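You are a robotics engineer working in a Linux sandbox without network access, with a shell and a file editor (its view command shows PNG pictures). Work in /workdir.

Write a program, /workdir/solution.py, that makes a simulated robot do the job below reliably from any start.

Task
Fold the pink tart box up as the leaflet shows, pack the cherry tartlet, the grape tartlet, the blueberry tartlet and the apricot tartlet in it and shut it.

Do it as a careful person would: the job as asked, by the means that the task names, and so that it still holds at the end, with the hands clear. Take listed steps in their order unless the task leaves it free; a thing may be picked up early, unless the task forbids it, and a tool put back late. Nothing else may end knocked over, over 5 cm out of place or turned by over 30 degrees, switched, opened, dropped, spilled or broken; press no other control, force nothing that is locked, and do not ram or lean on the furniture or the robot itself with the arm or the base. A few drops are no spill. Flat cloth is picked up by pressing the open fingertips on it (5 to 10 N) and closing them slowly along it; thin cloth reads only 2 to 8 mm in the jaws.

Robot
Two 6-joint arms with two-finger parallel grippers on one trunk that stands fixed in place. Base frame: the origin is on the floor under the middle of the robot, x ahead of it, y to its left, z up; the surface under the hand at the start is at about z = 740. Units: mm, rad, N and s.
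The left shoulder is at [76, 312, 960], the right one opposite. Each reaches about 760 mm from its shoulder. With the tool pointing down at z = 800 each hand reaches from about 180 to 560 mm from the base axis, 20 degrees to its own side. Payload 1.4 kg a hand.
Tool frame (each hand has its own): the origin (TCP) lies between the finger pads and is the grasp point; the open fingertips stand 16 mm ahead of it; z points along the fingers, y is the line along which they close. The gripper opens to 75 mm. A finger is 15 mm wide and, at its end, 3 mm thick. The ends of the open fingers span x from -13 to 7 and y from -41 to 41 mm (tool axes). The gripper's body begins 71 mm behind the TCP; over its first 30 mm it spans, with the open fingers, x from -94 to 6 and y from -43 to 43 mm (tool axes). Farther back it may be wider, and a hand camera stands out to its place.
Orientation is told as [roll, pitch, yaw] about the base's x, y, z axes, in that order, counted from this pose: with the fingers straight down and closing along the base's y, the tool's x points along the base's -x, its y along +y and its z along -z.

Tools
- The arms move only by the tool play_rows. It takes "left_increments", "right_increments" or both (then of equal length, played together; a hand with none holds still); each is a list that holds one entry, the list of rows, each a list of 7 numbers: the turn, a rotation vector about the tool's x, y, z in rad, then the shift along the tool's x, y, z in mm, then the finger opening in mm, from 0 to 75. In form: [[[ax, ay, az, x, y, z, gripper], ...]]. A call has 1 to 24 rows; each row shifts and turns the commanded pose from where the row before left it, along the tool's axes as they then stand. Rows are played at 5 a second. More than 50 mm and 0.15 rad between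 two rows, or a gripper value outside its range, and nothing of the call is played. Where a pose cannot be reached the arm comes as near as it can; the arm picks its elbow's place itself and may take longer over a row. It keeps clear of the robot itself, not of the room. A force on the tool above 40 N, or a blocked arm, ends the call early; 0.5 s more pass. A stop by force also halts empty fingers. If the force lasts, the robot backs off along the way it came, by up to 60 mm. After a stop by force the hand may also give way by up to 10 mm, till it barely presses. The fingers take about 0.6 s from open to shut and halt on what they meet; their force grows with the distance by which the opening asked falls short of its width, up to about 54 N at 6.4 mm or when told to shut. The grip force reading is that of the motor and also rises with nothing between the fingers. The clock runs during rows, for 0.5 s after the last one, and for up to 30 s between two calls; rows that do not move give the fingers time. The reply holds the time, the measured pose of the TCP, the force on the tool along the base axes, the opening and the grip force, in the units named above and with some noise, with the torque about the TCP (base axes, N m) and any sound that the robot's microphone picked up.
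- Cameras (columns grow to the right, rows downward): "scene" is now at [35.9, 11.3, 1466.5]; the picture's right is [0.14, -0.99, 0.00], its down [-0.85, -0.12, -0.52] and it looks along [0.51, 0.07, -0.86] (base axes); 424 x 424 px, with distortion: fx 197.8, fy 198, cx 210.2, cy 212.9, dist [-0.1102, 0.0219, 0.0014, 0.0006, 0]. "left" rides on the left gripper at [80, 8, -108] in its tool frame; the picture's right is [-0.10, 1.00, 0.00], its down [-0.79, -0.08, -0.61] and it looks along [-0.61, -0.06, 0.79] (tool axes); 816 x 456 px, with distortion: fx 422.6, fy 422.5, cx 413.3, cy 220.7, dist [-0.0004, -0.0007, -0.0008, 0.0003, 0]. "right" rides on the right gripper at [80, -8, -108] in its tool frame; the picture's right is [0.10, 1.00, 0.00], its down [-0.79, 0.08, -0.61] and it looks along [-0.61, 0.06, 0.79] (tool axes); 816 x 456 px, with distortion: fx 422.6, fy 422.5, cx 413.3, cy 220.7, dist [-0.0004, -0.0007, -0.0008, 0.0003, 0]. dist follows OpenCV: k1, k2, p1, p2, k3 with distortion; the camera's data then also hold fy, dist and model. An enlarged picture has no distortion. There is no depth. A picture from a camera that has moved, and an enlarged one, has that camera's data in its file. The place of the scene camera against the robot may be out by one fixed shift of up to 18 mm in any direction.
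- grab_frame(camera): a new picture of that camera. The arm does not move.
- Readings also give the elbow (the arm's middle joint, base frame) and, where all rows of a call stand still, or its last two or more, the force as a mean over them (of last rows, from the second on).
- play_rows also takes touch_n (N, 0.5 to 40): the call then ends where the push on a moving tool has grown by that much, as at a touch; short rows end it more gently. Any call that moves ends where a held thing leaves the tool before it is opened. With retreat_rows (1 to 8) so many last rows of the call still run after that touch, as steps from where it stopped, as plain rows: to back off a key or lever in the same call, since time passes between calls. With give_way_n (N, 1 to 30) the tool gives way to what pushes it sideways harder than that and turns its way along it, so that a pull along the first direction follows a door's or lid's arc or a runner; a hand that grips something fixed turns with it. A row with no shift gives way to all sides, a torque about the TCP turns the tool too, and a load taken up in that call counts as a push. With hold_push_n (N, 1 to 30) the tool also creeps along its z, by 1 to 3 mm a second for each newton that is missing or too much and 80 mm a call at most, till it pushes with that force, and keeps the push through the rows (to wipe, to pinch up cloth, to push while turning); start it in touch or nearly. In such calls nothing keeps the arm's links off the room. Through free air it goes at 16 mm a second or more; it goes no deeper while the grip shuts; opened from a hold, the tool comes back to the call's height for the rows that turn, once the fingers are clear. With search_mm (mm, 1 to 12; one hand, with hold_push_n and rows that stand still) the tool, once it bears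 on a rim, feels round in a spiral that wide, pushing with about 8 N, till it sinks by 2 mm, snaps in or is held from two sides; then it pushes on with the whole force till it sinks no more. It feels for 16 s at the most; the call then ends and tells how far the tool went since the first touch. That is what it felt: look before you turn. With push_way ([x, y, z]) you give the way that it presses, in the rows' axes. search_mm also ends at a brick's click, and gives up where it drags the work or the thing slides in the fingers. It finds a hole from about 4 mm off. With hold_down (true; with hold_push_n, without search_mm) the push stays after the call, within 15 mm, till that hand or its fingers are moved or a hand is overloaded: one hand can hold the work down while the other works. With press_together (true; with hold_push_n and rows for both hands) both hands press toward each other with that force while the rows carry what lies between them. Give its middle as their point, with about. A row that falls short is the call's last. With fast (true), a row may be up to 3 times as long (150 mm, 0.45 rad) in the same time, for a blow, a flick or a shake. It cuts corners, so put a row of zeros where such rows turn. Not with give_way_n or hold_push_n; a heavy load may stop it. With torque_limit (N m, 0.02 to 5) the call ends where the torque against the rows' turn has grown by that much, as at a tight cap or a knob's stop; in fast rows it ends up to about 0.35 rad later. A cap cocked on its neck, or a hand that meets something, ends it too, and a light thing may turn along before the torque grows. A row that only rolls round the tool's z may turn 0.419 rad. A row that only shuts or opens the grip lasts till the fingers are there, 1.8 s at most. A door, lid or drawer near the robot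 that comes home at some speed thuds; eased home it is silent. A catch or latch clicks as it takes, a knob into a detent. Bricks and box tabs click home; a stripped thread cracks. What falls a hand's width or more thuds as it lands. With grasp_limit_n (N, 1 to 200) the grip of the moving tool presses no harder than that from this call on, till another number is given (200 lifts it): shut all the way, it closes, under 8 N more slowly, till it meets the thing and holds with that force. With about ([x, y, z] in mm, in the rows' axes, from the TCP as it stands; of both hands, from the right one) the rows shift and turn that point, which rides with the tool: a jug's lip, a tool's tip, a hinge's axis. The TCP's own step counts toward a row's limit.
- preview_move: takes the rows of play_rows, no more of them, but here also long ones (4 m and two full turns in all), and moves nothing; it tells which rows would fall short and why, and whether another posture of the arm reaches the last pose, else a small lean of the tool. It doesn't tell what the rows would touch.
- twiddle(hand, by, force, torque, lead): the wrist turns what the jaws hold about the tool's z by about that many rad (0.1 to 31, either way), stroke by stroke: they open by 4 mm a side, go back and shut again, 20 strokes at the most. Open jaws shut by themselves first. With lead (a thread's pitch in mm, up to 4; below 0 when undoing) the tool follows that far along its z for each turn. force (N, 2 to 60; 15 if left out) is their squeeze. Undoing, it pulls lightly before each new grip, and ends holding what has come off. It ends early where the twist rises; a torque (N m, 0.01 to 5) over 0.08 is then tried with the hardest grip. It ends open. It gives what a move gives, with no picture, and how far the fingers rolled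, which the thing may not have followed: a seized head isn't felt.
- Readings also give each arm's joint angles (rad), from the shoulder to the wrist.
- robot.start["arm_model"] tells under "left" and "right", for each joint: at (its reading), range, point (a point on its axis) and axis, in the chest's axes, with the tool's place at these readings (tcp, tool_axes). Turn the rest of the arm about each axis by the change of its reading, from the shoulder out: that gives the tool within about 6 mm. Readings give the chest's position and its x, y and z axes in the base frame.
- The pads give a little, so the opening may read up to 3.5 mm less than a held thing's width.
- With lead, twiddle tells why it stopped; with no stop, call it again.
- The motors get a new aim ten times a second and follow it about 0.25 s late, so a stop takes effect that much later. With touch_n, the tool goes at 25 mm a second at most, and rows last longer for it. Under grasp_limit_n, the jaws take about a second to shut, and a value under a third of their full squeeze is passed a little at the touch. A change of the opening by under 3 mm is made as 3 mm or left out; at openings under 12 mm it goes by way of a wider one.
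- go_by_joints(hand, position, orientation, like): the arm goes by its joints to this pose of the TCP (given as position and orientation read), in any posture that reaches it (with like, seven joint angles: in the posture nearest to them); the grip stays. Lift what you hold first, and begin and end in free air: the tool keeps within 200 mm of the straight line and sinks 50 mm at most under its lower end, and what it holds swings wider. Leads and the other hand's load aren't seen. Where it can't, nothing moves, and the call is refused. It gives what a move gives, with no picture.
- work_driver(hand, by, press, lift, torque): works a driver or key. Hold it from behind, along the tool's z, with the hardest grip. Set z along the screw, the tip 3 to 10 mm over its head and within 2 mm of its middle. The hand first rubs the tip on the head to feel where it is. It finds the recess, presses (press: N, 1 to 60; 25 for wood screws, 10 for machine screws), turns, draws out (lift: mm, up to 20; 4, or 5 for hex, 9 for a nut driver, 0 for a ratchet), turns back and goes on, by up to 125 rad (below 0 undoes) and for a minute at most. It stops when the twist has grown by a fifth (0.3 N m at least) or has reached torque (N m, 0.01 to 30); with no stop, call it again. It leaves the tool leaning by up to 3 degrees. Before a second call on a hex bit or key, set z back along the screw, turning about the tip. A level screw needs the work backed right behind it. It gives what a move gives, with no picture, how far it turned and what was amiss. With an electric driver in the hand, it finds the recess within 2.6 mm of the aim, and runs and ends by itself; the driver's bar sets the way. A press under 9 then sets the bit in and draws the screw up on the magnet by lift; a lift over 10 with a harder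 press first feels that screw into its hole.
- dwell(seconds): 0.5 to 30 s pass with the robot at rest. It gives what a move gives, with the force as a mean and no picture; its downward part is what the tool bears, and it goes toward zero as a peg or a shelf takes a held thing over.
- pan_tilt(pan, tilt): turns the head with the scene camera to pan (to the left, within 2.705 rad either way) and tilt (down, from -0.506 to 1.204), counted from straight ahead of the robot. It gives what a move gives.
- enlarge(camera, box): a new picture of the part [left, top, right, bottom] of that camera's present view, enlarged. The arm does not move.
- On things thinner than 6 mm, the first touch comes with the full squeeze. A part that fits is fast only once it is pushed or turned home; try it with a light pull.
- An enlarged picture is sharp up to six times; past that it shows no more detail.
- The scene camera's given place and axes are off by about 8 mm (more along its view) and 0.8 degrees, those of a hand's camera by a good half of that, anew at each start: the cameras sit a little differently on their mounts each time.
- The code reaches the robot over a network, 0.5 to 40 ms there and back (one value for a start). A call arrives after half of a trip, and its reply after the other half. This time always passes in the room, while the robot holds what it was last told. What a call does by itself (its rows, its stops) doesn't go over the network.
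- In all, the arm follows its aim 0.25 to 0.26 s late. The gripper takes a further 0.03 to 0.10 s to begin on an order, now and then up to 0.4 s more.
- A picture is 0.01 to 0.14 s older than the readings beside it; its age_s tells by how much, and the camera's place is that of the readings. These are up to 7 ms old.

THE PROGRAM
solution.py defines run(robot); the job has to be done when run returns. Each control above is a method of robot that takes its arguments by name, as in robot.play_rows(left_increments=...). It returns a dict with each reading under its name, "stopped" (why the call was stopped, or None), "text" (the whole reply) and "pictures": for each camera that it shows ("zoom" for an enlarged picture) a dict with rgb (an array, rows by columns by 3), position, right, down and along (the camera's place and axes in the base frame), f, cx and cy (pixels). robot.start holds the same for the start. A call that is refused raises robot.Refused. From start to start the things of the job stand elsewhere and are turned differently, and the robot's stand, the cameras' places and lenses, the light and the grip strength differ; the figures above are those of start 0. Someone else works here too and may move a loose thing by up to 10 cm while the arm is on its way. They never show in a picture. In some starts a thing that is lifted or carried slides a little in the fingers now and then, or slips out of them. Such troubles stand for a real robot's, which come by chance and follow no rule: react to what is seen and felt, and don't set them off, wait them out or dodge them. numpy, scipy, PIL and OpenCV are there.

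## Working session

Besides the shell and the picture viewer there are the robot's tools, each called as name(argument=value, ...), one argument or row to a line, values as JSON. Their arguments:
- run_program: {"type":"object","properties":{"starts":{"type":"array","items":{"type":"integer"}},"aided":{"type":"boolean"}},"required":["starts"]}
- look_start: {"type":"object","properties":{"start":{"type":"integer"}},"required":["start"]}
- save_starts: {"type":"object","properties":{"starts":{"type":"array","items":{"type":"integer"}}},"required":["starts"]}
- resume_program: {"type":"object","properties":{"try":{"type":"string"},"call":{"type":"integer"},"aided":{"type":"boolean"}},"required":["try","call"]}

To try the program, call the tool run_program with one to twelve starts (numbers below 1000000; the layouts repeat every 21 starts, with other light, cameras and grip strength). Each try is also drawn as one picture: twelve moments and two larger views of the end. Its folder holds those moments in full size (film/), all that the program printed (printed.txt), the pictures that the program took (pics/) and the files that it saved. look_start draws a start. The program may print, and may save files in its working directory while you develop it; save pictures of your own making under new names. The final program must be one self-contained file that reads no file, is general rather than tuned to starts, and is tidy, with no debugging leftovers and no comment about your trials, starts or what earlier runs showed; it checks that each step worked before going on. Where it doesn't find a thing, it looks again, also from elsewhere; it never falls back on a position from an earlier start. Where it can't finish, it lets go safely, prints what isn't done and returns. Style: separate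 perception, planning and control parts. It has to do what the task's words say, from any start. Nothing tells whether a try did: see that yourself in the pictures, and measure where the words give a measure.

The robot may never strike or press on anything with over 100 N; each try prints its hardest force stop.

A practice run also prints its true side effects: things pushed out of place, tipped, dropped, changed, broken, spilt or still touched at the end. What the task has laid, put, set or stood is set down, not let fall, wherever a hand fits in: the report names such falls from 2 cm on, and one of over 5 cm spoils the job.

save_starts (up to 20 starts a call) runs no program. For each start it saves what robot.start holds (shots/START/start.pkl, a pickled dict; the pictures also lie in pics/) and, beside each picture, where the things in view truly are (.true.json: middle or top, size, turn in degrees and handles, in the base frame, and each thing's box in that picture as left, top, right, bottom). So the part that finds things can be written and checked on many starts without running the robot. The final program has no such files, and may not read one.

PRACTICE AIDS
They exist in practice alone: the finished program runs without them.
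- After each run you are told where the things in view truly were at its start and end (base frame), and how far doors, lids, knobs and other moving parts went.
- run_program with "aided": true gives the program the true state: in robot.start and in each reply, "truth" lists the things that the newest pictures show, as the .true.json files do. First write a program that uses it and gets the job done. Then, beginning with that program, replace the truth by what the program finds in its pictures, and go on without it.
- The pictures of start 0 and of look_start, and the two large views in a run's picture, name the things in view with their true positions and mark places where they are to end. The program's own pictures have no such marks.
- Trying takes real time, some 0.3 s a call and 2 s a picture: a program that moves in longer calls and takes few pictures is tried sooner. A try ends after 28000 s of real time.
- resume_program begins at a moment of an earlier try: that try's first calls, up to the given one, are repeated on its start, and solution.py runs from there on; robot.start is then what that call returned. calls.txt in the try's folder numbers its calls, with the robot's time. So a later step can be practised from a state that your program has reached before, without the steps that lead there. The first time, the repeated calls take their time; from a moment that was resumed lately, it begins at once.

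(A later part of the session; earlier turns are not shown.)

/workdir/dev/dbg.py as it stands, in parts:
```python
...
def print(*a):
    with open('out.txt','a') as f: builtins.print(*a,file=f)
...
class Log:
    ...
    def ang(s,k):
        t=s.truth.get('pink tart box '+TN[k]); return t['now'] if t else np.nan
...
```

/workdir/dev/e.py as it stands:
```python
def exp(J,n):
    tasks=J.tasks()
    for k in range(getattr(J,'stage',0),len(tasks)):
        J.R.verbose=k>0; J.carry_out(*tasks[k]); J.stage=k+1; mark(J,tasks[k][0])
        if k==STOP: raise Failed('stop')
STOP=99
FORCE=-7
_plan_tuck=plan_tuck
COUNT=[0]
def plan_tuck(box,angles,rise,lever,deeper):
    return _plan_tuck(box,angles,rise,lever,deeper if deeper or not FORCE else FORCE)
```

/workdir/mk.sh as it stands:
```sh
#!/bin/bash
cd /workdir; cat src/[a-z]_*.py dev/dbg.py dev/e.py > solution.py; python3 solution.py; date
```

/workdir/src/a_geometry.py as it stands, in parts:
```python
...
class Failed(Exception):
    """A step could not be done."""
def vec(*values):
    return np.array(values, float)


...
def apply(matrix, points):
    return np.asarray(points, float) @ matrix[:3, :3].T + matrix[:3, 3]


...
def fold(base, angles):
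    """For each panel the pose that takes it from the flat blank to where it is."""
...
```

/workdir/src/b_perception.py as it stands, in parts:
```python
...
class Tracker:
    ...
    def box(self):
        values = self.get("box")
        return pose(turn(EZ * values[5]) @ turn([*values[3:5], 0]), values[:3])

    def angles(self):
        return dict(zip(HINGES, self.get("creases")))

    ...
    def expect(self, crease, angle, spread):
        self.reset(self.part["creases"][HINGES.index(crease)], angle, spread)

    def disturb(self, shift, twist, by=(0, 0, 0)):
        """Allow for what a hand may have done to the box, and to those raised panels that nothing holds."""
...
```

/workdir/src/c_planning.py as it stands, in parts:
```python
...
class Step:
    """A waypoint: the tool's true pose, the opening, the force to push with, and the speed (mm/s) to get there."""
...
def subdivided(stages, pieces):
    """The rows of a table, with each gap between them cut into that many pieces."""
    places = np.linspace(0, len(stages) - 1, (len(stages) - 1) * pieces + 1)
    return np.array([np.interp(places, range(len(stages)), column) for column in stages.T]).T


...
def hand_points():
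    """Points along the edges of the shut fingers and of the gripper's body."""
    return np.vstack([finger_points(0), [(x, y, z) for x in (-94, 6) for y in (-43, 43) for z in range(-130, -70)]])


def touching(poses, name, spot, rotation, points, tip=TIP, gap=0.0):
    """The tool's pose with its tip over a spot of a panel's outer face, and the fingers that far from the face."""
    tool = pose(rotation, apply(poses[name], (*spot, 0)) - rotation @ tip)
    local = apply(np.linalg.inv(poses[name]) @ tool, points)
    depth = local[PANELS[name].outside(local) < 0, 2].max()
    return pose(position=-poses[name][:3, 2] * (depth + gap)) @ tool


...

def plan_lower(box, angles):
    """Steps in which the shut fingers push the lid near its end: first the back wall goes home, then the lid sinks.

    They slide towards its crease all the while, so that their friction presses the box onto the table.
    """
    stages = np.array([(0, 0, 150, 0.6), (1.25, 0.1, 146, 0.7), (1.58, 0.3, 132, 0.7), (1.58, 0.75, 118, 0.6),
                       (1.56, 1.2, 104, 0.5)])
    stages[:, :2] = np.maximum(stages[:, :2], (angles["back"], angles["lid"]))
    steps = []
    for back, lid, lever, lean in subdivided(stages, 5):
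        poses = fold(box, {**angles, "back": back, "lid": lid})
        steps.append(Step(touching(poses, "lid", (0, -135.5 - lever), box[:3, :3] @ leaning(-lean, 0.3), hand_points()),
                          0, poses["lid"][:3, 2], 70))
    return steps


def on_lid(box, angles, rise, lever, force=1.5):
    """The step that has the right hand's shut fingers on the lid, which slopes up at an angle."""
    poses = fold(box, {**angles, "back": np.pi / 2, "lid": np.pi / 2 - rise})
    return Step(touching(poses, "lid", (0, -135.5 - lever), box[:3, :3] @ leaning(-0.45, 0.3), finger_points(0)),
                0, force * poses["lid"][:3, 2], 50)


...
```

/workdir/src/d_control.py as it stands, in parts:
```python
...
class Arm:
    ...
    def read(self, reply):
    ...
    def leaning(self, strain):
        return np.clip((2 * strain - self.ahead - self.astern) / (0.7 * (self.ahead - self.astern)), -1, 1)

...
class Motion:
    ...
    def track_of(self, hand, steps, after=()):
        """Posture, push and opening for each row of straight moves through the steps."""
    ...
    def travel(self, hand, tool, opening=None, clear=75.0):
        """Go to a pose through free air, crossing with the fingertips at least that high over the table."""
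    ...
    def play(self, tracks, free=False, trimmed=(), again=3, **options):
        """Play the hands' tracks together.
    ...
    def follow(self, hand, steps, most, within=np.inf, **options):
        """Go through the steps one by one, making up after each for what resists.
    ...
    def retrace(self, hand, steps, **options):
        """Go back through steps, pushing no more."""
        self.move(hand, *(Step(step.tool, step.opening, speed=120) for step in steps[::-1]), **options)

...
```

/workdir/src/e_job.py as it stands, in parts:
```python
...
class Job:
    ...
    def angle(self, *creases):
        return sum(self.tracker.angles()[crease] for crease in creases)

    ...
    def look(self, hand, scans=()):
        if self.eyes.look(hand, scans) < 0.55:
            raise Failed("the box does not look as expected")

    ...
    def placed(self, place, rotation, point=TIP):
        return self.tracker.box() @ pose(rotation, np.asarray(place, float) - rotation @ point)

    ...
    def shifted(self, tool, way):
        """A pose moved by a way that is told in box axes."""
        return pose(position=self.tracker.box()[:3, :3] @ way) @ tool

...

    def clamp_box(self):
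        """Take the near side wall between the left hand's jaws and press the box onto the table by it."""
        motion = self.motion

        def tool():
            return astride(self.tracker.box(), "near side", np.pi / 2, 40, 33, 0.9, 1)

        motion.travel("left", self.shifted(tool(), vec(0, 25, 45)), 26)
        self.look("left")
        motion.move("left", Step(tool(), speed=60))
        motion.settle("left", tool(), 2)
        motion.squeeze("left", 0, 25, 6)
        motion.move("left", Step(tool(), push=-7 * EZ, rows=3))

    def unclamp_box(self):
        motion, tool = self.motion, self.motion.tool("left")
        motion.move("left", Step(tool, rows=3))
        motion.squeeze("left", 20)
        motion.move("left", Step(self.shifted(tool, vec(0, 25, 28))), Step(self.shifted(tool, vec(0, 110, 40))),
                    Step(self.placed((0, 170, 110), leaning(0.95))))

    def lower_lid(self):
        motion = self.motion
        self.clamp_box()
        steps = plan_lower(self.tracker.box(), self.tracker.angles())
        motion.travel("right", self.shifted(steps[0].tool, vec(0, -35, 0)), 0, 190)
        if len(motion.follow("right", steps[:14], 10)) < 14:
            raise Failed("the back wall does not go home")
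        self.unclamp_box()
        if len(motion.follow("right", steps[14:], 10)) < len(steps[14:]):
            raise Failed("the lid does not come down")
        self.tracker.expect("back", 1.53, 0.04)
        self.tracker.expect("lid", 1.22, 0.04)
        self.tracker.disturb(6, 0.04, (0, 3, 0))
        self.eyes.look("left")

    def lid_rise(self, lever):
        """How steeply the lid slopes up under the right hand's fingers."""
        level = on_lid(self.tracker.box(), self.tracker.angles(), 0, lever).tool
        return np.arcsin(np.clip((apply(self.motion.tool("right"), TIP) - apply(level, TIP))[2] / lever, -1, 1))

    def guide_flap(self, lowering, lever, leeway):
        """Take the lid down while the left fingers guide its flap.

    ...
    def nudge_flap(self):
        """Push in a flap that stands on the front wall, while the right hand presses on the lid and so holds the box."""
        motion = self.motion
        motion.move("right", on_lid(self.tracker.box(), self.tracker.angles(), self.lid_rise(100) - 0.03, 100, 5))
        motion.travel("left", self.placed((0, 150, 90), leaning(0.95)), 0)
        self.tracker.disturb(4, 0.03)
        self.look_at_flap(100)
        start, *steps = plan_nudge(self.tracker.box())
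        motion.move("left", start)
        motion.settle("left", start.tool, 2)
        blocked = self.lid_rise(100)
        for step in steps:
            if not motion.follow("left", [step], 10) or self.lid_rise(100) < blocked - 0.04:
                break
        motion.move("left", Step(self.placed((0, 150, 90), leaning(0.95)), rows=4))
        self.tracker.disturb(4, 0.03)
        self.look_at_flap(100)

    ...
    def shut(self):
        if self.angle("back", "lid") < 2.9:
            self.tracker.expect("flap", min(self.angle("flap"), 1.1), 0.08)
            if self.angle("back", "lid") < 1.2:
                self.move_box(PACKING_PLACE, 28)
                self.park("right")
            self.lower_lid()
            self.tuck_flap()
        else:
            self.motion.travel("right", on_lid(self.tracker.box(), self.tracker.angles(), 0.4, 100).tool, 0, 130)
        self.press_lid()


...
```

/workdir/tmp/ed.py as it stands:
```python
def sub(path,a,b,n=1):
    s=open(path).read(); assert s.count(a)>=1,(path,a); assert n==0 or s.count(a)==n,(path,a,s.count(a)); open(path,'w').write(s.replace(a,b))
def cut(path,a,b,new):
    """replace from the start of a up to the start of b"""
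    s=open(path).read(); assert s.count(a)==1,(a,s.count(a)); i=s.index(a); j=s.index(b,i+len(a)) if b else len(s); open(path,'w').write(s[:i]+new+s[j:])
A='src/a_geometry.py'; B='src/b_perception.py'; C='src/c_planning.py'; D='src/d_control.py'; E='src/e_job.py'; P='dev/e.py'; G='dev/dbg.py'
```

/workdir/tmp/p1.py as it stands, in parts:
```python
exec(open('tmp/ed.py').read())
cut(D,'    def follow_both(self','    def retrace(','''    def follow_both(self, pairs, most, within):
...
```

```bash
cd /workdir; awk '/tuck_flap/{q=1} q' runs/093_start185/out.txt | cut -c1-170
```

```text
#617 tuck_flap r[-0 3 94] e[-0 -0 -1] F[-4 -0 2] g0/37 | 
#618 tuck_flap l[-30 136 64][31 136 63] e[1 -1 -5] F[4 -3 -2] g60/0 | (381,-132,1)y0 lid=66 
  look#619 l 0.94 99 err(5,8,-0) 
#620 follow_both l[-27 104 71][34 104 71] e[3 -2 2] F[-4 3 1] g60/0 r[1 2 94] e[1 -1 -1] F[1 1 -1] g0/38 | 
#621 follow_both l[-28 106 69][32 107 70] e[2 0 0] F[0 -0 1] g60/0 r[1 2 95] e[1 -1 0] F[4 1 0] g0/38 | 
#622 follow_both l[25 106 65][-35 106 66] e[-5 2 -3] F[-1 3 2] g60/0 r[-1 4 92] e[-1 0 -3] F[-3 -0 2] g0/38 | lid=67 
#623 follow_both l[-29 105 67][31 105 67] e[1 1 -2] F[0 -1 -1] g60/0 r[-1 4 95] e[-1 0 1] F[0 -0 -2] g0/38 | lid=66 flap=62 
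#624 follow_both l[-29 100 69][32 100 70] e[2 0 5] F[-2 3 1] g60/0 r[-0 2 98] e[-0 -1 3] F[4 0 0] g0/38 | lid=65 flap=66 
#625 follow_both l[-29 99 57][32 99 56] e[2 -0 -7] F[-4 4 0] g60/0 r[-0 4 93] e[-0 0 -1] F[-1 -2 4] g0/38 | lid=68 flap=73 
#626 follow_both l[-29 100 57][32 100 56] e[1 1 -7] F[4 -3 -1] g60/0 r[0 5 95] e[0 2 0] F[5 -0 -1] g0/38 | 
#627 follow_both l[-30 100 63][30 100 63] e[-0 0 -1] F[5 -2 -2] g60/0 r[0 3 96] e[0 -0 1] F[-1 -0 -1] g0/38 | lid=66 flap=68 
#628 follow_both l[-31 98 63][30 99 63] e[-1 4 4] F[-3 5 0] g60/0 r[0 2 95] e[0 -1 1] F[-0 -1 6] g0/38 | lid=67 
#629 follow_both l[29 94 51][-31 94 52] e[-1 -1 -8] F[-4 5 1] g60/0 r[0 3 92] e[0 -0 -3] F[-0 -2 4] g0/38 | lid=71 flap=77 
#630 follow_both l[28 95 52][-32 95 53] e[-2 0 -7] F[6 -3 -1] g60/0 r[1 3 93] e[1 -1 -1] F[3 -1 -2] g0/38 | 
#631 follow_both l[28 95 57][-32 95 57] e[-2 0 -3] F[4 -2 -2] g60/0 r[0 3 95] e[0 -1 1] F[4 1 1] g0/38 | lid=69 flap=76 
#632 follow_both l[28 94 57][-33 94 57] e[-2 5 -1] F[-4 6 -1] g60/0 r[1 3 95] e[1 -0 1] F[1 -1 3] g0/38 | 
#633 follow_both l[27 91 55][-33 91 56] e[-3 1 -3] F[-6 6 -1] g60/0 r[0 4 95] e[0 0 1] F[-0 -4 6] g0/38 | flap=82 
#634 follow_both l[-28 91 58][32 91 58] e[2 1 -0] F[-4 4 -4] g60/0 r[-0 4 94] e[-0 0 -0] F[-1 -4 4] g0/38 | (382,-133,1)y-1 
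#635 follow_both l[-28 82 61][32 82 62] e[2 -1 3] F[-3 5 -4] g60/0 r[0 1 97] e[0 -2 2] F[-3 -1 4] g0/38 | flap=92 
#636 follow_both l[-26 81 62][34 81 63] e[4 -3 5] F[-2 4 -1] g60/0 r[0 3 95] e[0 -0 1] F[0 -2 6] g0/37 | flap=98 
#637 follow_both l[-26 83 57][34 83 57] e[4 -1 -1] F[-5 4 0] g60/0 r[-1 4 93] e[-1 1 -2] F[1 -2 3] g0/38 | (381,-133,1)y-1 lid=70 flap=96 
#638 follow_both l[-29 81 57][31 80 57] e[1 -3 -1] F[1 0 -1] g60/0 r[-4 3 95] e[-4 -0 1] F[1 0 -1] g0/39 | (380,-135,1)y-1 lid=71 flap=94 
  look#639 l 0.79 99c err(4,8,1) flap=103/94!
#640 guide_flap l[26 94 50][-35 93 52] e[-5 8 -10] F[3 2 -4] g60/0 r[-4 5 81] e[-4 -1 -6] F[0 -3 6] g0/38 | (379,-136,1)y0 lid=78 flap=80 
slope 0.276 False
#641 tuck_flap r[-3 3 90] e[-3 -1 -5] F[-0 1 -1] g0/37 | (378,-138,1)y0 lid=78 
#642 tuck_flap l[-25 150 68][35 151 67] e[5 5 -4] F[4 -3 -1] g60/0 | lid=74 flap=64 
  look#643 l 0.93 99 err(6,10,0) lid=70/74 flap=60/64 score
#644 tuck_flap r[-4 2 92] e[-4 -2 -2] F[-6 0 0] g0/38 | 
#645 tuck_flap r[-1 4 90] e[-1 0 -4] F[-4 -2 0] g0/38 | 
#646 tuck_flap r[-0 3 94] e[-0 -0 -0] F[4 0 -1] g0/38 | lid=71 
#647 tuck_flap l[32 135 70][-28 136 70] e[2 -1 2] F[-4 0 1] g60/0 | 
  look#648 l 0.97 104c err(4,8,-0) lid=68/70 flap=61/64 score
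#649 follow_both l[-25 104 71][35 104 71] e[5 -2 3] F[-5 3 1] g60/0 r[3 3 95] e[3 0 1] F[4 2 0] g0/38 | 
#650 follow_both l[-30 106 66][30 106 66] e[-0 -0 -2] F[2 -1 0] g60/0 r[2 3 96] e[2 -1 1] F[5 1 -1] g0/38 | 
#651 follow_both l[-30 102 67][31 102 67] e[1 1 1] F[-4 3 0] g60/0 r[-4 2 92] e[-4 -1 -3] F[-3 -2 1] g0/38 | lid=72 
#652 follow_both l[30 102 66][-30 102 66] e[-0 0 -0] F[1 1 1] g60/0 r[-5 2 94] e[-5 -2 -1] F[5 0 -2] g0/38 | 
#653 follow_both l[-31 100 66][29 101 66] e[-1 -1 -0] F[2 0 1] g60/0 r[1 3 95] e[1 0 0] F[-2 -2 1] g0/38 | (379,-138,1)y0 lid=70 
#654 follow_both l[-31 95 61][30 96 61] e[-0 -0 1] F[-4 4 1] g60/1 r[2 3 95] e[2 -1 0] F[-5 -0 1] g0/38 | flap=74 
#655 follow_both l[29 89 57][-31 89 58] e[-1 -1 -1] F[-5 5 1] g60/0 r[1 3 96] e[1 0 1] F[-2 -2 2] g0/38 | (378,-138,1)y-1 flap=84 
#656 follow_both l[-30 84 55][30 84 55] e[-0 2 -3] F[-7 6 1] g60/0 r[1 4 95] e[1 0 0] F[4 -1 5] g0/38 | lid=72 flap=90 
#657 follow_both l[-31 83 55][29 84 54] e[-1 2 -3] F[1 2 -3] g60/0 r[0 4 95] e[0 0 0] F[-2 -3 2] g0/38 | 
#658 follow_both l[30 83 55][-31 83 55] e[-1 1 -3] F[0 3 -4] g60/1 r[0 3 95] e[0 -1 0] F[-2 -3 2] g0/38 | (378,-139,1)y-1 
#659 follow_both l[27 76 59][-34 75 59] e[-3 1 1] F[-5 6 -0] g60/0 r[0 3 94] e[0 -0 -1] F[3 0 5] g0/38 | flap=102 
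#660 follow_both l[30 70 62][-30 70 62] e[-0 -4 4] F[-6 4 1] g60/0 r[1 1 95] e[1 -2 1] F[-3 -1 1] g0/38 | (379,-140,1)y-2 flap=107 
#661 follow_both l[30 71 60][-30 72 59] e[0 -2 2] F[-1 1 1] g60/0 r[1 3 93] e[1 -1 -1] F[1 -2 4] g0/38 | flap=105 
  look#662 l 0.79 97c err(4,7,1) 
#663 guide_flap l[-30 82 55][30 83 55] e[0 7 -6] F[-6 5 -1] g60/0 r[1 8 86] e[1 1 -1] F[-0 -3 10] g0/37 | lid=76 flap=97 
#664 guide_flap l[-27 81 55][34 80 56] e[4 3 -5] F[3 -2 -1] g60/0 r[-18 3 57] e[-18 -6 -24] F[-0 -1 1] g0/38 | (371,-145,1)y-2 lid=92 flap=88 
slope 0.026 True
#665 tuck_flap r[-19 5 50] e[-19 -9 -7] F[-4 -4 11] g0/38 | flap=88 
#666 tuck_flap l[-26 141 67][34 141 67] e[4 4 -4] F[5 -2 -2] g60/0 | 
  look#667 l 0.95 80 err(5,9,0) lid=92/92 flap=105/88! FW=94/90 NW=99/95 score
#668 press_lid r[-15 3 52] e[-15 -9 -14] F[4 1 -1] g0/37 | back=88 lid=94 flap=85 
#669 press_lid r[-2 11 66] e[-2 -2 0] F[0 0 -2] g0/38 | 
#670 press_lid r[-4 11 57] e[-4 -3 -2] F[-0 -0 2] g0/38 | 
#671 press_lid r[-1 16 59] e[-1 3 0] F[3 -0 -2] g0/38 | 
#672 press_lid r[3 13 60] e[3 -0 1] F[3 1 -1] g0/37 | 
#673 press_lid r[3 12 59] e[3 -1 0] F[0 0 2] g0/37 | 
#674 press_lid r[-4 13 58] e[-4 -0 -0] F[-2 -2 1] g0/38 | 
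#675 press_lid r[-6 11 51] e[-6 -3 -1] F[-0 -0 6] g0/38 | 
#676 press_lid r[-6 13 51] e[-6 -0 -1] F[1 -2 4] g0/38 | lid=92 flap=88 
#677 press_lid r[3 12 51] e[3 -1 -1] F[-1 -1 1] g0/38 | (379,-144,1)y-2 lid=94 flap=85 
#678 press_lid r[7 13 52] e[7 -1 0] F[-2 -1 -2] g0/38 | (380,-144,1)y-2 
#679 press_lid r[-3 15 53] e[-3 1 1] F[1 1 -2] g0/38 | 
#680 press_lid r[-5 14 50] e[-5 0 2] F[-1 -2 9] g0/38 | 
#681 press_lid r[-5 15 50] e[-5 1 2] F[-6 -4 7] g0/38 | lid=93 flap=87 
#682 press_lid r[-2 15 50] e[-2 2 2] F[-6 -1 7] g0/38 | (382,-143,1)y-2 back=90 
#683 press_lid r[2 16 50] e[2 3 2] F[-3 -0 10] g0/37 | (386,-143,1)y-3 
#684 press_lid r[2 16 49] e[2 2 1] F[-0 1 11] g0/37 | 
#686 press_lid r[5 -78 158] e[5 -2 -0] F[0 2 -2] g0/38 | (386,-143,1)y-2 FBE=89 back=88 lid=95 flap=85 
  look#690 h 0.85 272c err(5,7,-0) back=89/88 lid=93/95 FW=94/90 NW=99/95 score
== CP 690 t=1080 shut the lid | (386,-143,1)y-2 NS=90 FS=90 NFE=90 NBE=90 FBE=89 back=88 lid=95 NW=95 FW=90 
END 690 1080.4 (386,-143,1)y-2 NS=90 FS=90 NFE=90 NBE=90 FBE=89 back=88 lid=95 NW=95 FW=90 
```

```bash
cd /workdir && sed -n '/^class Step/,/^def /p' src/c_planning.py | head -14 && python3 - <<'E'
s=open('dev/e.py').read()
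s=s[:s.index('FORCE=-7')]+'''FORCE=True
_guide=Job.guide_flap
def forced(self,lowering,lever,leeway):
    """dev only: land the flap's edge on the wall's top"""
    if not FORCE or getattr(self,'forced',0) or type(self.R.r).__name__=='Fake': return _guide(self,lowering,lever,leeway)
    self.forced=1; m=self.motion; y=0; L=lowering[0][0]
    def edge(): return apply(fold(np.eye(4),{k:np.radians(self.R.ang(k)) for k in ('back','lid','flap')})['flap'],(0,-340,0))
    for rise in (0.38,0.34,0.31,0.28,0.25,0.22,0.19,0.16):
        for _ in range(3):
            m.play({'left':m.track_of('left',[Step(self.shifted(L.tool,vec(0,y,3)),60,L.push,50,point=L.point)]),'right':m.track_of('right',[on_lid(self.tracker.box(),self.tracker.angles(),rise,lever,4)])},trimmed=['left'])
            e=edge(); print('   edge',e.round(1),y)
            if abs(e[1]-82.5)<1.8 or e[2]<51: break
            y+=(82.5-e[1])*0.55
        if e[2]<51: break
    return True
Job.guide_flap=forced
'''
open('dev/e.py','w').write(s)
E
./mk.sh
```

```text
class Step:
    """A waypoint: the tool's true pose, the opening, the force to push with, and the speed (mm/s) to get there."""

    def __init__(self, tool, opening=None, push=(0, 0, 0), speed=100.0, rows=1, point=TIP, twist=(0, 0, 0)):
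        self.tool, self.opening, self.speed, self.rows, self.point = tool, opening, speed, rows, point
        self.push = np.r_[push, twist + cross(tool[:3, :3] @ (point - TIP), vec(*push)) / 1000]


def pointing(frame, place, z, x, point=TIP):
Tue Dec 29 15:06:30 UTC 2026
```

resume_program(
  try="092_start185",
  call=585,
  aided=true,
)

```text
start 185: the program ran to its end; ended at 1202 s after 174 calls; force stops 0; side effects: none; picture: runs/094_start185/film.png
truly, at the start (base frame, mm): pink tart box middle [460.0, -191.0, 742.0], turned 180.0 degrees; cherry tartlet middle [458.0, 164.0, 762.0], turned 94.0 degrees; pink tart box inside top [460.0, -193.0, 743.0], turned 180.0 degrees; grape tartlet middle [452.0, 249.0, 762.0], turned 117.0 degrees; blueberry tartlet middle [358.0, 157.0, 762.0], turned 140.0 degrees; apricot tartlet middle [352.0, 242.0, 762.0], turned 163.0 degrees; pastry board middle [405.0, 203.0, 746.0], turned 94.0 degrees; pink tart box right front ear middle [354.0, -79.0, 741.0], turned to 0.0 degrees (shut 90.0, open 0.0); pink tart box right side middle [354.0, -191.0, 742.0], turned to -0.0 degrees (shut 90.0, open 0.0); pink tart box front wall middle [460.0, -80.0, 741.0], turned to 0.0 degrees (shut 90.0, open 0.0); pink tart box wall top middle [460.0, -52.0, 741.0], turned to -0.0 degrees (shut 90.0, open 0.0); pink tart box inner wall middle [460.0, -25.0, 741.0], turned to -0.0 degrees (shut 90.0, open 0.0); pink tart box right back ear middle [354.0, -302.0, 742.0], turned to -0.0 degrees (shut 90.0, open 0.0); pink tart box back wall middle [460.0, -303.0, 742.0], turned to -0.0 degrees (shut 90.0, open 0.0); pink tart box left front ear middle [566.0, -79.0, 741.0], turned to 0.0 degrees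 (shut 90.0, open 0.0); pink tart box left side middle [566.0, -192.0, 742.0], turned to -0.0 degrees (shut 90.0, open 0.0)
truly, at the end (base frame, mm): pink tart box middle [384.0, -143.0, 741.0], turned 177.0 degrees; cherry tartlet middle [414.0, -107.0, 753.0], turned 26.0 degrees; pink tart box inside top [384.0, -145.0, 743.0], turned 177.0 degrees; grape tartlet middle [352.0, -107.0, 753.0], turned 84.0 degrees; blueberry tartlet middle [351.0, -178.0, 753.0], turned 63.0 degrees; apricot tartlet middle [417.0, -181.0, 753.0], turned 130.0 degrees; pink tart box lid flap middle [376.0, -314.0, 947.0], turned to 15.8 degrees (shut 90.0, open 0.0); pink tart box right lid wing middle [301.0, -271.0, 856.0], turned to 89.4 degrees (shut 90.0, open 0.0); pink tart box lid middle [377.0, -292.0, 848.0], turned to 39.6 degrees (shut 90.0, open 0.0); pink tart box left lid wing middle [456.0, -278.0, 856.0], turned to 86.8 degrees (shut 90.0, open 0.0); pink tart box right back ear middle [326.0, -226.0, 766.0], turned to 85.8 degrees (shut 90.0, open 0.0); pink tart box back wall middle [379.0, -250.0, 756.0], turned to 34.8 degrees (shut 90.0, open 0.0); pastry board middle [405.0, 203.0, 746.0], turned 94.0 degrees; pink tart box left back ear middle [434.0, -231.0, 766.0], turned to 85.7 degrees (shut 90.0, open 0.0); pink tart box right side middle [303.0, -139.0, 766.0], turned to 90.0 degrees (shut 90.0, open 0.0); pink tart box left side middle [466.0, -147.0, 766.0], turned to 89.2 degrees (shut 90.0, open 0.0)
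truly, parts that move: pink tart box right front ear turns from 90 (shut) to 0 (open) degrees: 0 at the start, 0 to 89.6 on the way, 89.6 at the end; pink tart box right side turns from 90 (shut) to 0 (open) degrees: -0 at the start, -0 to 90.5 on the way, 90 at the end; pink tart box front wall turns from 90 (shut) to 0 (open) degrees: 0 at the start, 0 to 89.4 on the way, 89.4 at the end; pink tart box wall top turns from 90 (shut) to 0 (open) degrees: -0 at the start, -0 to 90.7 on the way, 90.7 at the end; pink tart box inner wall turns from 90 (shut) to 0 (open) degrees: -0 at the start, -0 to 88.5 on the way, 88.5 at the end; pink tart box right back ear turns from 90 (shut) to 0 (open) degrees: -0 at the start, -0 to 93.8 on the way, 85.8 at the end; pink tart box back wall turns from 90 (shut) to 0 (open) degrees: -0 at the start, -0 to 90.5 on the way, 34.8 at the end; pink tart box left front ear turns from 90 (shut) to 0 (open) degrees: 0 at the start, 0 to 0 on the way, 0 at the end
```

```bash
cd /workdir; awk '/forced|guide_flap/{q=1} q' $(ls -d runs/09*_start185 | tail -1)/out.txt | cut -c1-170
```

```text
#721 guide_flap l[28 79 54][-32 79 54] e[-2 0 -7] F[4 -1 -3] g60/0 r[-7 4 78] e[-7 -2 -9] F[-1 -1 3] g0/42 | (374,-174,1)y-7 back=87 lid=84 flap=-7 
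#722 guide_flap l[26 81 50][-34 80 51] e[-4 0 -10] F[4 -3 -2] g60/0 r[-13 2 65] e[-13 -7 -16] F[2 -2 3] g0/42 | (372,-175,1)y-7 lid=89 flap=-5 
slope 0.110 True
#723 tuck_flap r[-13 3 56] e[-13 -10 -8] F[-2 -2 5] g0/43 | back=88 lid=92 flap=-13 
#724 tuck_flap l[-31 144 66][30 144 66] e[-0 4 -5] F[5 -2 -1] g60/0 | (373,-175,1)y-7 flap=-6 
  look#725 l 0.92 89c err(5,9,0) lid=83/91! flap=105/-6! score
#726 press_lid r[-9 10 60] e[-9 -3 -6] F[3 3 -1] g0/42 | (373,-176,1)y-7 lid=90 flap=8 
#727 press_lid r[-3 7 64] e[-3 -5 -2] F[-0 1 -2] g0/42 | lid=88 
#728 press_lid r[1 13 65] e[1 0 -0] F[4 0 -0] g0/42 | 
#729 press_lid r[2 14 57] e[2 1 -1] F[1 -1 4] g0/42 | lid=91 flap=6 
#730 press_lid r[2 14 56] e[2 1 5] F[-2 -1 9] g0/42 | flap=1 
#731 press_lid r[2 14 56] e[2 0 4] F[-3 -4 10] g0/42 | 
#732 press_lid r[3 15 56] e[3 1 4] F[-5 -4 11] g0/42 | flap=-4 
#733 press_lid r[2 15 55] e[2 1 3] F[-1 -2 13] g0/43 | back=89 
#734 press_lid r[2 14 55] e[2 0 3] F[-2 -2 16] g0/41 | flap=-8 
#736 press_lid r[6 -78 165] e[6 -2 7] F[1 1 -2] g0/43 | NBE=87 FBE=88 back=53 lid=57 flap=8 
#739 travel r[-114 -282 199] e[2 -2 4] F[1 1 -3] g0/42 | back=51 lid=56 
  look#740 h 0.81 277c err(4,6,0) back=48/51 lid=60/56 flap=92/8! score
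#741 travel l[-69 65 79][-95 65 79] e[-1 0 -1] F[-3 4 1] g26/0 | NFE=90 
  look#742 l 0.90 148 err(5,6,0) flap=60/8!
#743 clamp_box l[-67 40 34][-93 40 34] e[1 0 -1] F[-3 4 2] g26/0 | 
#745 clamp_box l[-78 40 33] e[4 -0 -1] F[-4 5 10] g2/29 | (376,-177,1)y-7 
#747 lower_lid r[0 -75 186] e[0 2 3] F[4 -2 0] g0/42 | 
#748 lower_lid r[-1 -63 180] e[-1 0 -0] F[3 -2 1] g0/42 | lid=58 
#749 lower_lid r[-2 -49 176] e[-2 1 -2] F[3 -3 1] g0/42 | lid=60 
#750 lower_lid r[-2 -35 173] e[-2 1 -1] F[-0 -2 2] g0/42 | lid=62 
#751 lower_lid r[3 -28 172] e[3 -5 4] F[0 -8 9] g0/43 | (379,-175,1)y-5 FW=90 
#752 lower_lid r[12 -15 169] e[12 -5 8] F[-3 -8 10] g0/42 | (388,-168,1)y-1 NBE=93 lid=61 NW=90 FW=87 
Trying to shut the lid: the back wall does not go home.
#753 get_clear l[-51 43 116][-74 41 115] e[9 -0 2] F[-1 -0 -3] g23/0 | (385,-151,1)y-2 
#755 get_clear r[8 -13 239][8 2 251] e[2 1 4] F[-0 -1 -2] g20/0 | (384,-143,1)y-3 NBE=87 lid=56 
#757 travel l[-218 566 193][-221 589 193] e[-2 -1 -2] F[4 1 2] g23/0 | FS=89 FBE=86 
#758 travel r[-118 -266 197][-116 -286 197] e[1 -0 2] F[2 0 0] g20/0 | NBE=86 back=35 lid=40 flap=16 
  look#759 h 0.78 390c err(4,7,1) back=34/35 lid=41/40 flap=58/16! score
FAILED it did not work in four tries ['exp:2608', 'carry_out:1660']
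END 759 1202.0 (384,-143,1)y-3 NS=90 FS=89 NBE=86 FBE=86 back=35 lid=40 flap=16 NW=89 FW=87 
```

```bash
cd /workdir && awk '/look#639/{q=1} q' runs/094_start185/out.txt | grep -v follow_both | head -84 | cut -c1-150
```

```text
  look#639 h 0.84 388c err(4,7,0) back=31/32 lid=39/37 flap=101/64! score
  look#641 l 0.99 212 err(4,7,0) flap=59/64
#642 clamp_box l[-68 41 37][-95 41 37] e[-0 1 2] F[-2 3 2] g26/0 | 
#647 clamp_box l[-81 37 37] e[1 -3 3] F[0 1 2] g2/28 | (370,-135,2)y-8 
#649 lower_lid r[1 -184 168] e[1 2 3] F[2 -4 1] g0/43 | 
#650 lower_lid r[1 -164 176] e[1 -3 -1] F[3 -2 1] g0/42 | 
#651 lower_lid r[-1 -137 186] e[-1 -1 1] F[2 -2 0] g0/42 | NBE=87 lid=39 
#652 lower_lid r[1 -108 189] e[1 1 -0] F[3 -2 2] g0/42 | lid=42 
#653 lower_lid r[0 -82 190] e[0 -0 0] F[4 -3 0] g0/43 | back=57 lid=46 
#654 lower_lid r[2 -57 185] e[2 -2 -1] F[-1 -1 3] g0/42 | NBE=88 back=63 lid=49 
#655 lower_lid r[-0 -46 173] e[-0 -2 -8] F[-1 -1 2] g0/43 | back=65 lid=52 
#656 lower_lid r[-0 -34 177] e[-0 0 1] F[3 -0 0] g0/42 | back=68 
#657 lower_lid r[-3 -18 171] e[-3 6 2] F[-0 -1 2] g0/43 | back=70 lid=56 
#658 lower_lid r[-2 -13 164] e[-2 2 2] F[-1 -3 4] g0/43 | NBE=89 back=71 lid=58 flap=62 
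#659 lower_lid r[-1 -6 159] e[-1 -0 4] F[-3 -4 7] g0/42 | NBE=92 back=74 flap=48 NW=94 
#660 lower_lid r[-0 -5 159] e[-0 0 7] F[-6 -6 11] g0/42 | (371,-134,1)y-8 
#661 lower_lid r[2 -3 158] e[2 3 9] F[-7 -9 15] g0/42 | (374,-133,1)y-9 NBE=91 
Trying to shut the lid: the back wall does not go home.
#662 get_clear l[-58 45 118][-80 44 118] e[8 4 1] F[-0 0 -2] g22/0 | (376,-133,1)y-8 back=77 flap=-5 NW=92 
#664 get_clear r[20 -13 221][19 3 232] e[9 0 4] F[-1 0 -2] g20/0 | (376,-132,1)y-7 NBE=88 lid=51 flap=12 
#666 travel l[-222 522 194][-225 544 194] e[-4 -1 -1] F[2 1 1] g22/0 | FBE=88 back=65 flap=14 
#667 travel r[-106 -311 198][-103 -331 198] e[-0 -1 4] F[3 -1 0] g20/0 | (376,-133,1)y-7 NBE=86 FBE=86 back=30 lid=28 flap=17 
  look#668 h 0.82 360c err(4,8,0) back=30/30 lid=27/28 flap=56/17! score
  look#670 l 0.91 160 err(4,8,0) flap=56/17!
#671 clamp_box l[-68 41 34][-94 41 34] e[1 1 -0] F[-3 3 2] g26/0 | 
#673 clamp_box l[-77 40 35] e[5 -0 0] F[-4 4 9] g2/29 | (379,-133,1)y-7 
#675 lower_lid r[0 -213 151] e[0 2 3] F[3 -3 -0] g0/43 | 
#676 lower_lid r[1 -191 165] e[1 -0 -1] F[1 -3 -0] g0/42 | lid=31 
#677 lower_lid r[1 -166 179] e[1 -2 1] F[3 -3 1] g0/42 | lid=35 
#678 lower_lid r[0 -138 186] e[0 -1 -1] F[4 -2 1] g0/42 | (380,-133,1)y-7 NBE=87 lid=39 
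#679 lower_lid r[-0 -108 194] e[-0 1 2] F[3 -3 2] g0/43 | lid=42 
#680 lower_lid r[-2 -82 191] e[-2 -0 -1] F[4 -3 0] g0/42 | lid=46 
#681 lower_lid r[-0 -69 190] e[-0 0 1] F[4 -3 1] g0/42 | NBE=88 back=60 lid=48 
#682 lower_lid r[-0 -57 185] e[-0 1 0] F[1 -2 2] g0/42 | back=63 lid=49 
#683 lower_lid r[0 -47 173] e[0 -0 -7] F[1 -1 2] g0/42 | back=64 lid=53 
#684 lower_lid r[-0 -37 176] e[-0 -1 1] F[4 -1 0] g0/42 | back=67 
#685 lower_lid r[-0 -25 165] e[-0 1 -3] F[1 -1 2] g0/42 | back=69 lid=57 
#686 lower_lid r[1 -21 163] e[1 1 1] F[4 -1 0] g0/42 | back=71 
#687 lower_lid r[1 -17 159] e[1 -0 2] F[-2 -3 4] g0/42 | NBE=89 lid=58 
#688 lower_lid r[2 -10 153] e[2 3 3] F[-3 -2 4] g0/42 | NBE=93 back=74 NW=90 
#689 unclamp_box l[-78 38 36] e[-2 -1 1] F[-4 3 2] g2/28 | 
#691 unclamp_box l[2 166 119][3 177 102] e[2 1 0] F[-6 -1 1] g20/0 | NBE=89 back=75 
#692 lower_lid r[3 -11 144] e[3 -1 0] F[-2 -2 4] g0/42 | 
#693 lower_lid r[2 -6 141] e[2 1 2] F[-1 -3 5] g0/42 | NBE=91 back=78 
#694 lower_lid r[-2 -1 125] e[-2 0 -4] F[0 -1 3] g0/42 | NBE=89 back=82 lid=61 
#695 lower_lid r[-4 -1 115] e[-4 -3 -5] F[1 -1 3] g0/42 | back=83 lid=64 
#696 lower_lid r[-4 4 108] e[-4 -1 -2] F[-2 -2 2] g0/42 | FS=90 back=86 lid=65 
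#697 lower_lid r[-1 5 100] e[-1 -2 -1] F[0 -1 2] g0/42 | lid=69 
#698 lower_lid r[1 9 93] e[1 1 1] F[-0 -1 2] g0/42 | back=88 lid=71 
  look#699 l 0.62 57c err(5,8,1) flap=56/17!
#700 tuck_flap r[6 5 95] e[6 2 0] F[-4 -0 0] g0/42 | lid=69 
#701 tuck_flap r[2 1 94] e[2 -2 -0] F[4 -1 0] g0/42 | 
#702 tuck_flap r[-0 1 94] e[-0 -2 -0] F[2 -1 1] g0/42 | 
#703 tuck_flap l[27 139 62][-33 139 64] e[-3 2 -8] F[5 -2 -2] g60/0 | 
  look#704 l 0.71 73c err(5,8,1) flap=57/17!
  look#720 l 0.18 17c err(8,47,1) lid=66/78! flap=103/-3!
#721 guide_flap l[28 79 54][-32 79 54] e[-2 0 -7] F[4 -1 -3] g60/0 r[-7 4 78] e[-7 -2 -9] F[-1 -1 3] g0/42 | (374,-174,1)y-7 back=87 lid=84 flap=-7 
#722 guide_flap l[26 81 50][-34 80 51] e[-4 0 -10] F[4 -3 -2] g60/0 r[-13 2 65] e[-13 -7 -16] F[2 -2 3] g0/42 | (372,-175,1)y-7 lid=89 flap=-5 
slope 0.110 True
#723 tuck_flap r[-13 3 56] e[-13 -10 -8] F[-2 -2 5] g0/43 | back=88 lid=92 flap=-13 
#724 tuck_flap l[-31 144 66][30 144 66] e[-0 4 -5] F[5 -2 -1] g60/0 | (373,-175,1)y-7 flap=-6 
  look#725 l 0.92 89c err(5,9,0) lid=83/91! flap=105/-6! score
#726 press_lid r[-9 10 60] e[-9 -3 -6] F[3 3 -1] g0/42 | (373,-176,1)y-7 lid=90 flap=8 
#727 press_lid r[-3 7 64] e[-3 -5 -2] F[-0 1 -2] g0/42 | lid=88 
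#728 press_lid r[1 13 65] e[1 0 -0] F[4 0 -0] g0/42 | 
#729 press_lid r[2 14 57] e[2 1 -1] F[1 -1 4] g0/42 | lid=91 flap=6 
#730 press_lid r[2 14 56] e[2 1 5] F[-2 -1 9] g0/42 | flap=1 
#731 press_lid r[2 14 56] e[2 0 4] F[-3 -4 10] g0/42 | 
#732 press_lid r[3 15 56] e[3 1 4] F[-5 -4 11] g0/42 | flap=-4 
#733 press_lid r[2 15 55] e[2 1 3] F[-1 -2 13] g0/43 | back=89 
#734 press_lid r[2 14 55] e[2 0 3] F[-2 -2 16] g0/41 | flap=-8 
#736 press_lid r[6 -78 165] e[6 -2 7] F[1 1 -2] g0/43 | NBE=87 FBE=88 back=53 lid=57 flap=8 
#739 travel r[-114 -282 199] e[2 -2 4] F[1 1 -3] g0/42 | back=51 lid=56 
  look#740 h 0.81 277c err(4,6,0) back=48/51 lid=60/56 flap=92/8! score
#741 travel l[-69 65 79][-95 65 79] e[-1 0 -1] F[-3 4 1] g26/0 | NFE=90 
  look#742 l 0.90 148 err(5,6,0) flap=60/8!
#743 clamp_box l[-67 40 34][-93 40 34] e[1 0 -1] F[-3 4 2] g26/0 | 
#745 clamp_box l[-78 40 33] e[4 -0 -1] F[-4 5 10] g2/29 | (376,-177,1)y-7 
#747 lower_lid r[0 -75 186] e[0 2 3] F[4 -2 0] g0/42 | 
#748 lower_lid r[-1 -63 180] e[-1 0 -0] F[3 -2 1] g0/42 | lid=58 
#749 lower_lid r[-2 -49 176] e[-2 1 -2] F[3 -3 1] g0/42 | lid=60 
#750 lower_lid r[-2 -35 173] e[-2 1 -1] F[-0 -2 2] g0/42 | lid=62 
#751 lower_lid r[3 -28 172] e[3 -5 4] F[0 -8 9] g0/43 | (379,-175,1)y-5 FW=90 
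#752 lower_lid r[12 -15 169] e[12 -5 8] F[-3 -8 10] g0/42 | (388,-168,1)y-1 NBE=93 lid=61 NW=90 FW=87 
```

```bash
cd /workdir && awk '/^resumed/{q=1} q' runs/094_start185/out.txt | sed -n '/tuck_flap/,/look#639/p' | grep -v follow_both | head -50 | cut -c1-170; grep -c . runs/094_start185/out.txt; cat runs/094_start185/printed.txt | head
```

```text
#617 tuck_flap r[-1 2 96] e[-1 -2 2] F[-1 -1 -1] g0/38 | (381,-132,1)y0 lid=65 
#618 tuck_flap l[29 135 64][-32 134 65] e[-1 -2 -5] F[6 -2 -2] g60/0 | 
  look#619 l 0.94 100 err(4,7,0) FBE=86/90
  look#632 l 0.77 96c err(3,7,1) FBE=86/90
Trying to shut the lid: operands could not be broadcast together with shapes (9,) (6,) .
#633 get_clear l[-24 90 140][51 92 142] e[14 11 4] F[0 -0 0] g75/0 | (381,-136,1)y0 flap=50 
#635 get_clear r[6 -4 173][5 14 182] e[5 0 4] F[0 -0 -3] g20/0 | back=74 lid=54 
#638 travel r[-153 -293 197][-153 -313 197] e[2 -1 3] F[3 -0 1] g20/0 | (371,-135,1)y-8 NBE=86 FBE=86 back=32 lid=37 flap=64 
  look#639 h 0.84 388c err(4,7,0) back=31/32 lid=39/37 flap=101/64! score
#700 tuck_flap r[6 5 95] e[6 2 0] F[-4 -0 0] g0/42 | lid=69 
#701 tuck_flap r[2 1 94] e[2 -2 -0] F[4 -1 0] g0/42 | 
#702 tuck_flap r[-0 1 94] e[-0 -2 -0] F[2 -1 1] g0/42 | 
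#703 tuck_flap l[27 139 62][-33 139 64] e[-3 2 -8] F[5 -2 -2] g60/0 | 
  look#704 l 0.71 73c err(5,8,1) flap=57/17!
  look#720 l 0.18 17c err(8,47,1) lid=66/78! flap=103/-3!
#721 guide_flap l[28 79 54][-32 79 54] e[-2 0 -7] F[4 -1 -3] g60/0 r[-7 4 78] e[-7 -2 -9] F[-1 -1 3] g0/42 | (374,-174,1)y-7 back=87 lid=84 flap=-7 
#722 guide_flap l[26 81 50][-34 80 51] e[-4 0 -10] F[4 -3 -2] g60/0 r[-13 2 65] e[-13 -7 -16] F[2 -2 3] g0/42 | (372,-175,1)y-7 lid=89 flap=-5 
slope 0.110 True
#723 tuck_flap r[-13 3 56] e[-13 -10 -8] F[-2 -2 5] g0/43 | back=88 lid=92 flap=-13 
#724 tuck_flap l[-31 144 66][30 144 66] e[-0 4 -5] F[5 -2 -1] g60/0 | (373,-175,1)y-7 flap=-6 
  look#725 l 0.92 89c err(5,9,0) lid=83/91! flap=105/-6! score
#726 press_lid r[-9 10 60] e[-9 -3 -6] F[3 3 -1] g0/42 | (373,-176,1)y-7 lid=90 flap=8 
#727 press_lid r[-3 7 64] e[-3 -5 -2] F[-0 1 -2] g0/42 | lid=88 
#728 press_lid r[1 13 65] e[1 0 -0] F[4 0 -0] g0/42 | 
#729 press_lid r[2 14 57] e[2 1 -1] F[1 -1 4] g0/42 | lid=91 flap=6 
#730 press_lid r[2 14 56] e[2 1 5] F[-2 -1 9] g0/42 | flap=1 
#731 press_lid r[2 14 56] e[2 0 4] F[-3 -4 10] g0/42 | 
#732 press_lid r[3 15 56] e[3 1 4] F[-5 -4 11] g0/42 | flap=-4 
#733 press_lid r[2 15 55] e[2 1 3] F[-1 -2 13] g0/43 | back=89 
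#734 press_lid r[2 14 55] e[2 0 3] F[-2 -2 16] g0/41 | flap=-8 
#736 press_lid r[6 -78 165] e[6 -2 7] F[1 1 -2] g0/43 | NBE=87 FBE=88 back=53 lid=57 flap=8 
#739 travel r[-114 -282 199] e[2 -2 4] F[1 1 -3] g0/42 | back=51 lid=56 
  look#740 h 0.81 277c err(4,6,0) back=48/51 lid=60/56 flap=92/8! score
#741 travel l[-69 65 79][-95 65 79] e[-1 0 -1] F[-3 4 1] g26/0 | NFE=90 
  look#742 l 0.90 148 err(5,6,0) flap=60/8!
#743 clamp_box l[-67 40 34][-93 40 34] e[1 0 -1] F[-3 4 2] g26/0 | 
#745 clamp_box l[-78 40 33] e[4 -0 -1] F[-4 5 10] g2/29 | (376,-177,1)y-7 
#747 lower_lid r[0 -75 186] e[0 2 3] F[4 -2 0] g0/42 | 
#748 lower_lid r[-1 -63 180] e[-1 0 -0] F[3 -2 1] g0/42 | lid=58 
#749 lower_lid r[-2 -49 176] e[-2 1 -2] F[3 -3 1] g0/42 | lid=60 
#750 lower_lid r[-2 -35 173] e[-2 1 -1] F[-0 -2 2] g0/42 | lid=62 
#751 lower_lid r[3 -28 172] e[3 -5 4] F[0 -8 9] g0/43 | (379,-175,1)y-5 FW=90 
#752 lower_lid r[12 -15 169] e[12 -5 8] F[-3 -8 10] g0/42 | (388,-168,1)y-1 NBE=93 lid=61 NW=90 FW=87 
Trying to shut the lid: the back wall does not go home.
#753 get_clear l[-51 43 116][-74 41 115] e[9 -0 2] F[-1 -0 -3] g23/0 | (385,-151,1)y-2 
#755 get_clear r[8 -13 239][8 2 251] e[2 1 4] F[-0 -1 -2] g20/0 | (384,-143,1)y-3 NBE=87 lid=56 
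#757 travel l[-218 566 193][-221 589 193] e[-2 -1 -2] F[4 1 2] g23/0 | FS=89 FBE=86 
#758 travel r[-118 -266 197][-116 -286 197] e[1 -0 2] F[2 0 0] g20/0 | NBE=86 back=35 lid=40 flap=16 
  look#759 h 0.78 390c err(4,7,1) back=34/35 lid=41/40 flap=58/16! score
FAILED it did not work in four tries ['exp:2608', 'carry_out:1660']
157
```

```bash
cd /workdir && cat > tmp/p2.py <<'E'
exec(open('tmp/ed.py').read())
cut(C,'def plan_lower(','def on_lid(','''def plan_lower(box, angles):
    """Steps in which the shut fingers push the lid near its end: first the back wall goes home, then the lid sinks.

    They slide towards its crease all the while, so that their friction presses the box onto the table.
    Returns the steps during which another hand has room under the lid, and the others.
    """
    stages = np.array([(0, 0, 150, 0.6), (1.25, 0.1, 146, 0.7), (1.58, 0.3, 132, 0.7), (1.58, 0.75, 118, 0.6),
                       (1.56, 1.2, 104, 0.5)])
    stages[:, :2] = np.maximum(stages[:, :2], (angles["back"], angles["lid"]))
    early, late = [], []
    for back, lid, lever, lean in subdivided(stages, 5):
        poses = fold(box, {**angles, "back": back, "lid": lid})
        tool = touching(poses, "lid", (0, -135.5 - lever), box[:3, :3] @ leaning(-lean, 0.3), hand_points())
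        (early if back + lid < 2.16 else late).append(Step(tool, 0, poses["lid"][:3, 2], 70))
    return early, late


''')
cut(E,'    def lower_lid(self):','    def lid_rise(','''    def lower_lid(self):
        motion = self.motion
        clamped = self.angle("back", "lid") < 1.7
        if clamped:
            self.clamp_box()
        early, late = plan_lower(self.tracker.box(), self.tracker.angles())
        motion.travel("right", self.shifted((early + late)[0].tool, vec(0, -35, 15)), 0, 190)
        reached = motion.follow("right", early, 10)
        if len(reached) < len(early):
            motion.retrace("right", reached)
        if clamped:
            self.unclamp_box()
        else:
            motion.travel("left", self.facing_flap())
        if len(reached) < len(early) or len(motion.follow("right", late, 10)) < len(late):
            raise Failed("the lid does not come down")
        self.tracker.expect("back", 1.53, 0.04)
        self.tracker.expect("lid", 1.22, 0.04)
        self.tracker.disturb(6, 0.04, (0, 3, 0))
        self.eyes.look("left")

''')
sub(E,'''    def clamp_box(self):''','''    def facing_flap(self):
        return self.placed((0, 170, 110), leaning(0.95))

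    def clamp_box(self):''')
sub(E,'''                    Step(self.placed((0, 170, 110), leaning(0.95))))
''','''                    Step(self.facing_flap()))
''')
sub(E,'''motion.travel("left", self.placed((0, 150, 90), leaning(0.95)), 0)''','''motion.travel("left", self.facing_flap(), 0)''')
sub(E,'''Step(self.placed((0, 150, 90), leaning(0.95)), rows=4))''','''Step(start.tool, rows=2), Step(self.facing_flap()))''')
sub(E,'''            if self.angle("back", "lid") < 1.2:''','''            if self.angle("back", "lid") < 1.5:''')
sub(P,'60,L.push,50','60,L.push[:3],50')
sub(P,'''    if not FORCE or''','''    if RETRY and not getattr(self,'retried',0) and type(self.R.r).__name__!='Fake':
        self.retried=1; raise Failed('forced retry')
    if not FORCE or''')
sub(P,'FORCE=True','FORCE=True; RETRY=True')
E
python3 tmp/p2.py; ./mk.sh; timeout 550 python3 dev/dry.py 5 | tail -3 | cut -c1-300
```

```text
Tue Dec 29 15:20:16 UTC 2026
5 ok 676 s; lowest over y>0/35: carry_out/attempt/raise_sides/hold/travel 32/54 carry_out/attempt/raise_sides/hold 26/58 carry_out/attempt/raise_sides/let_go -57/-36 carry_out/attempt/raise_front 19/38 carry_out/attempt/lock_front/roll_front 38/43 carry_out/attempt/pack_all/pack/dmv/move_tartlet/g/t
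 margins carry_out/attempt/pack_all/move_box 0.13 carry_out/attempt/pack_all/move_box/leave_side 0.13 
 trunk carry_out/attempt/pack_all/move_box/grip_side/travel 122 carry_out/attempt/pack_all/move_box/travel 162 carry_out/attempt/pack_all/park/travel 114 carry_out/attempt/pack_all/pack/dmv/move_tartlet/g/take_tartlet/travel 138
```

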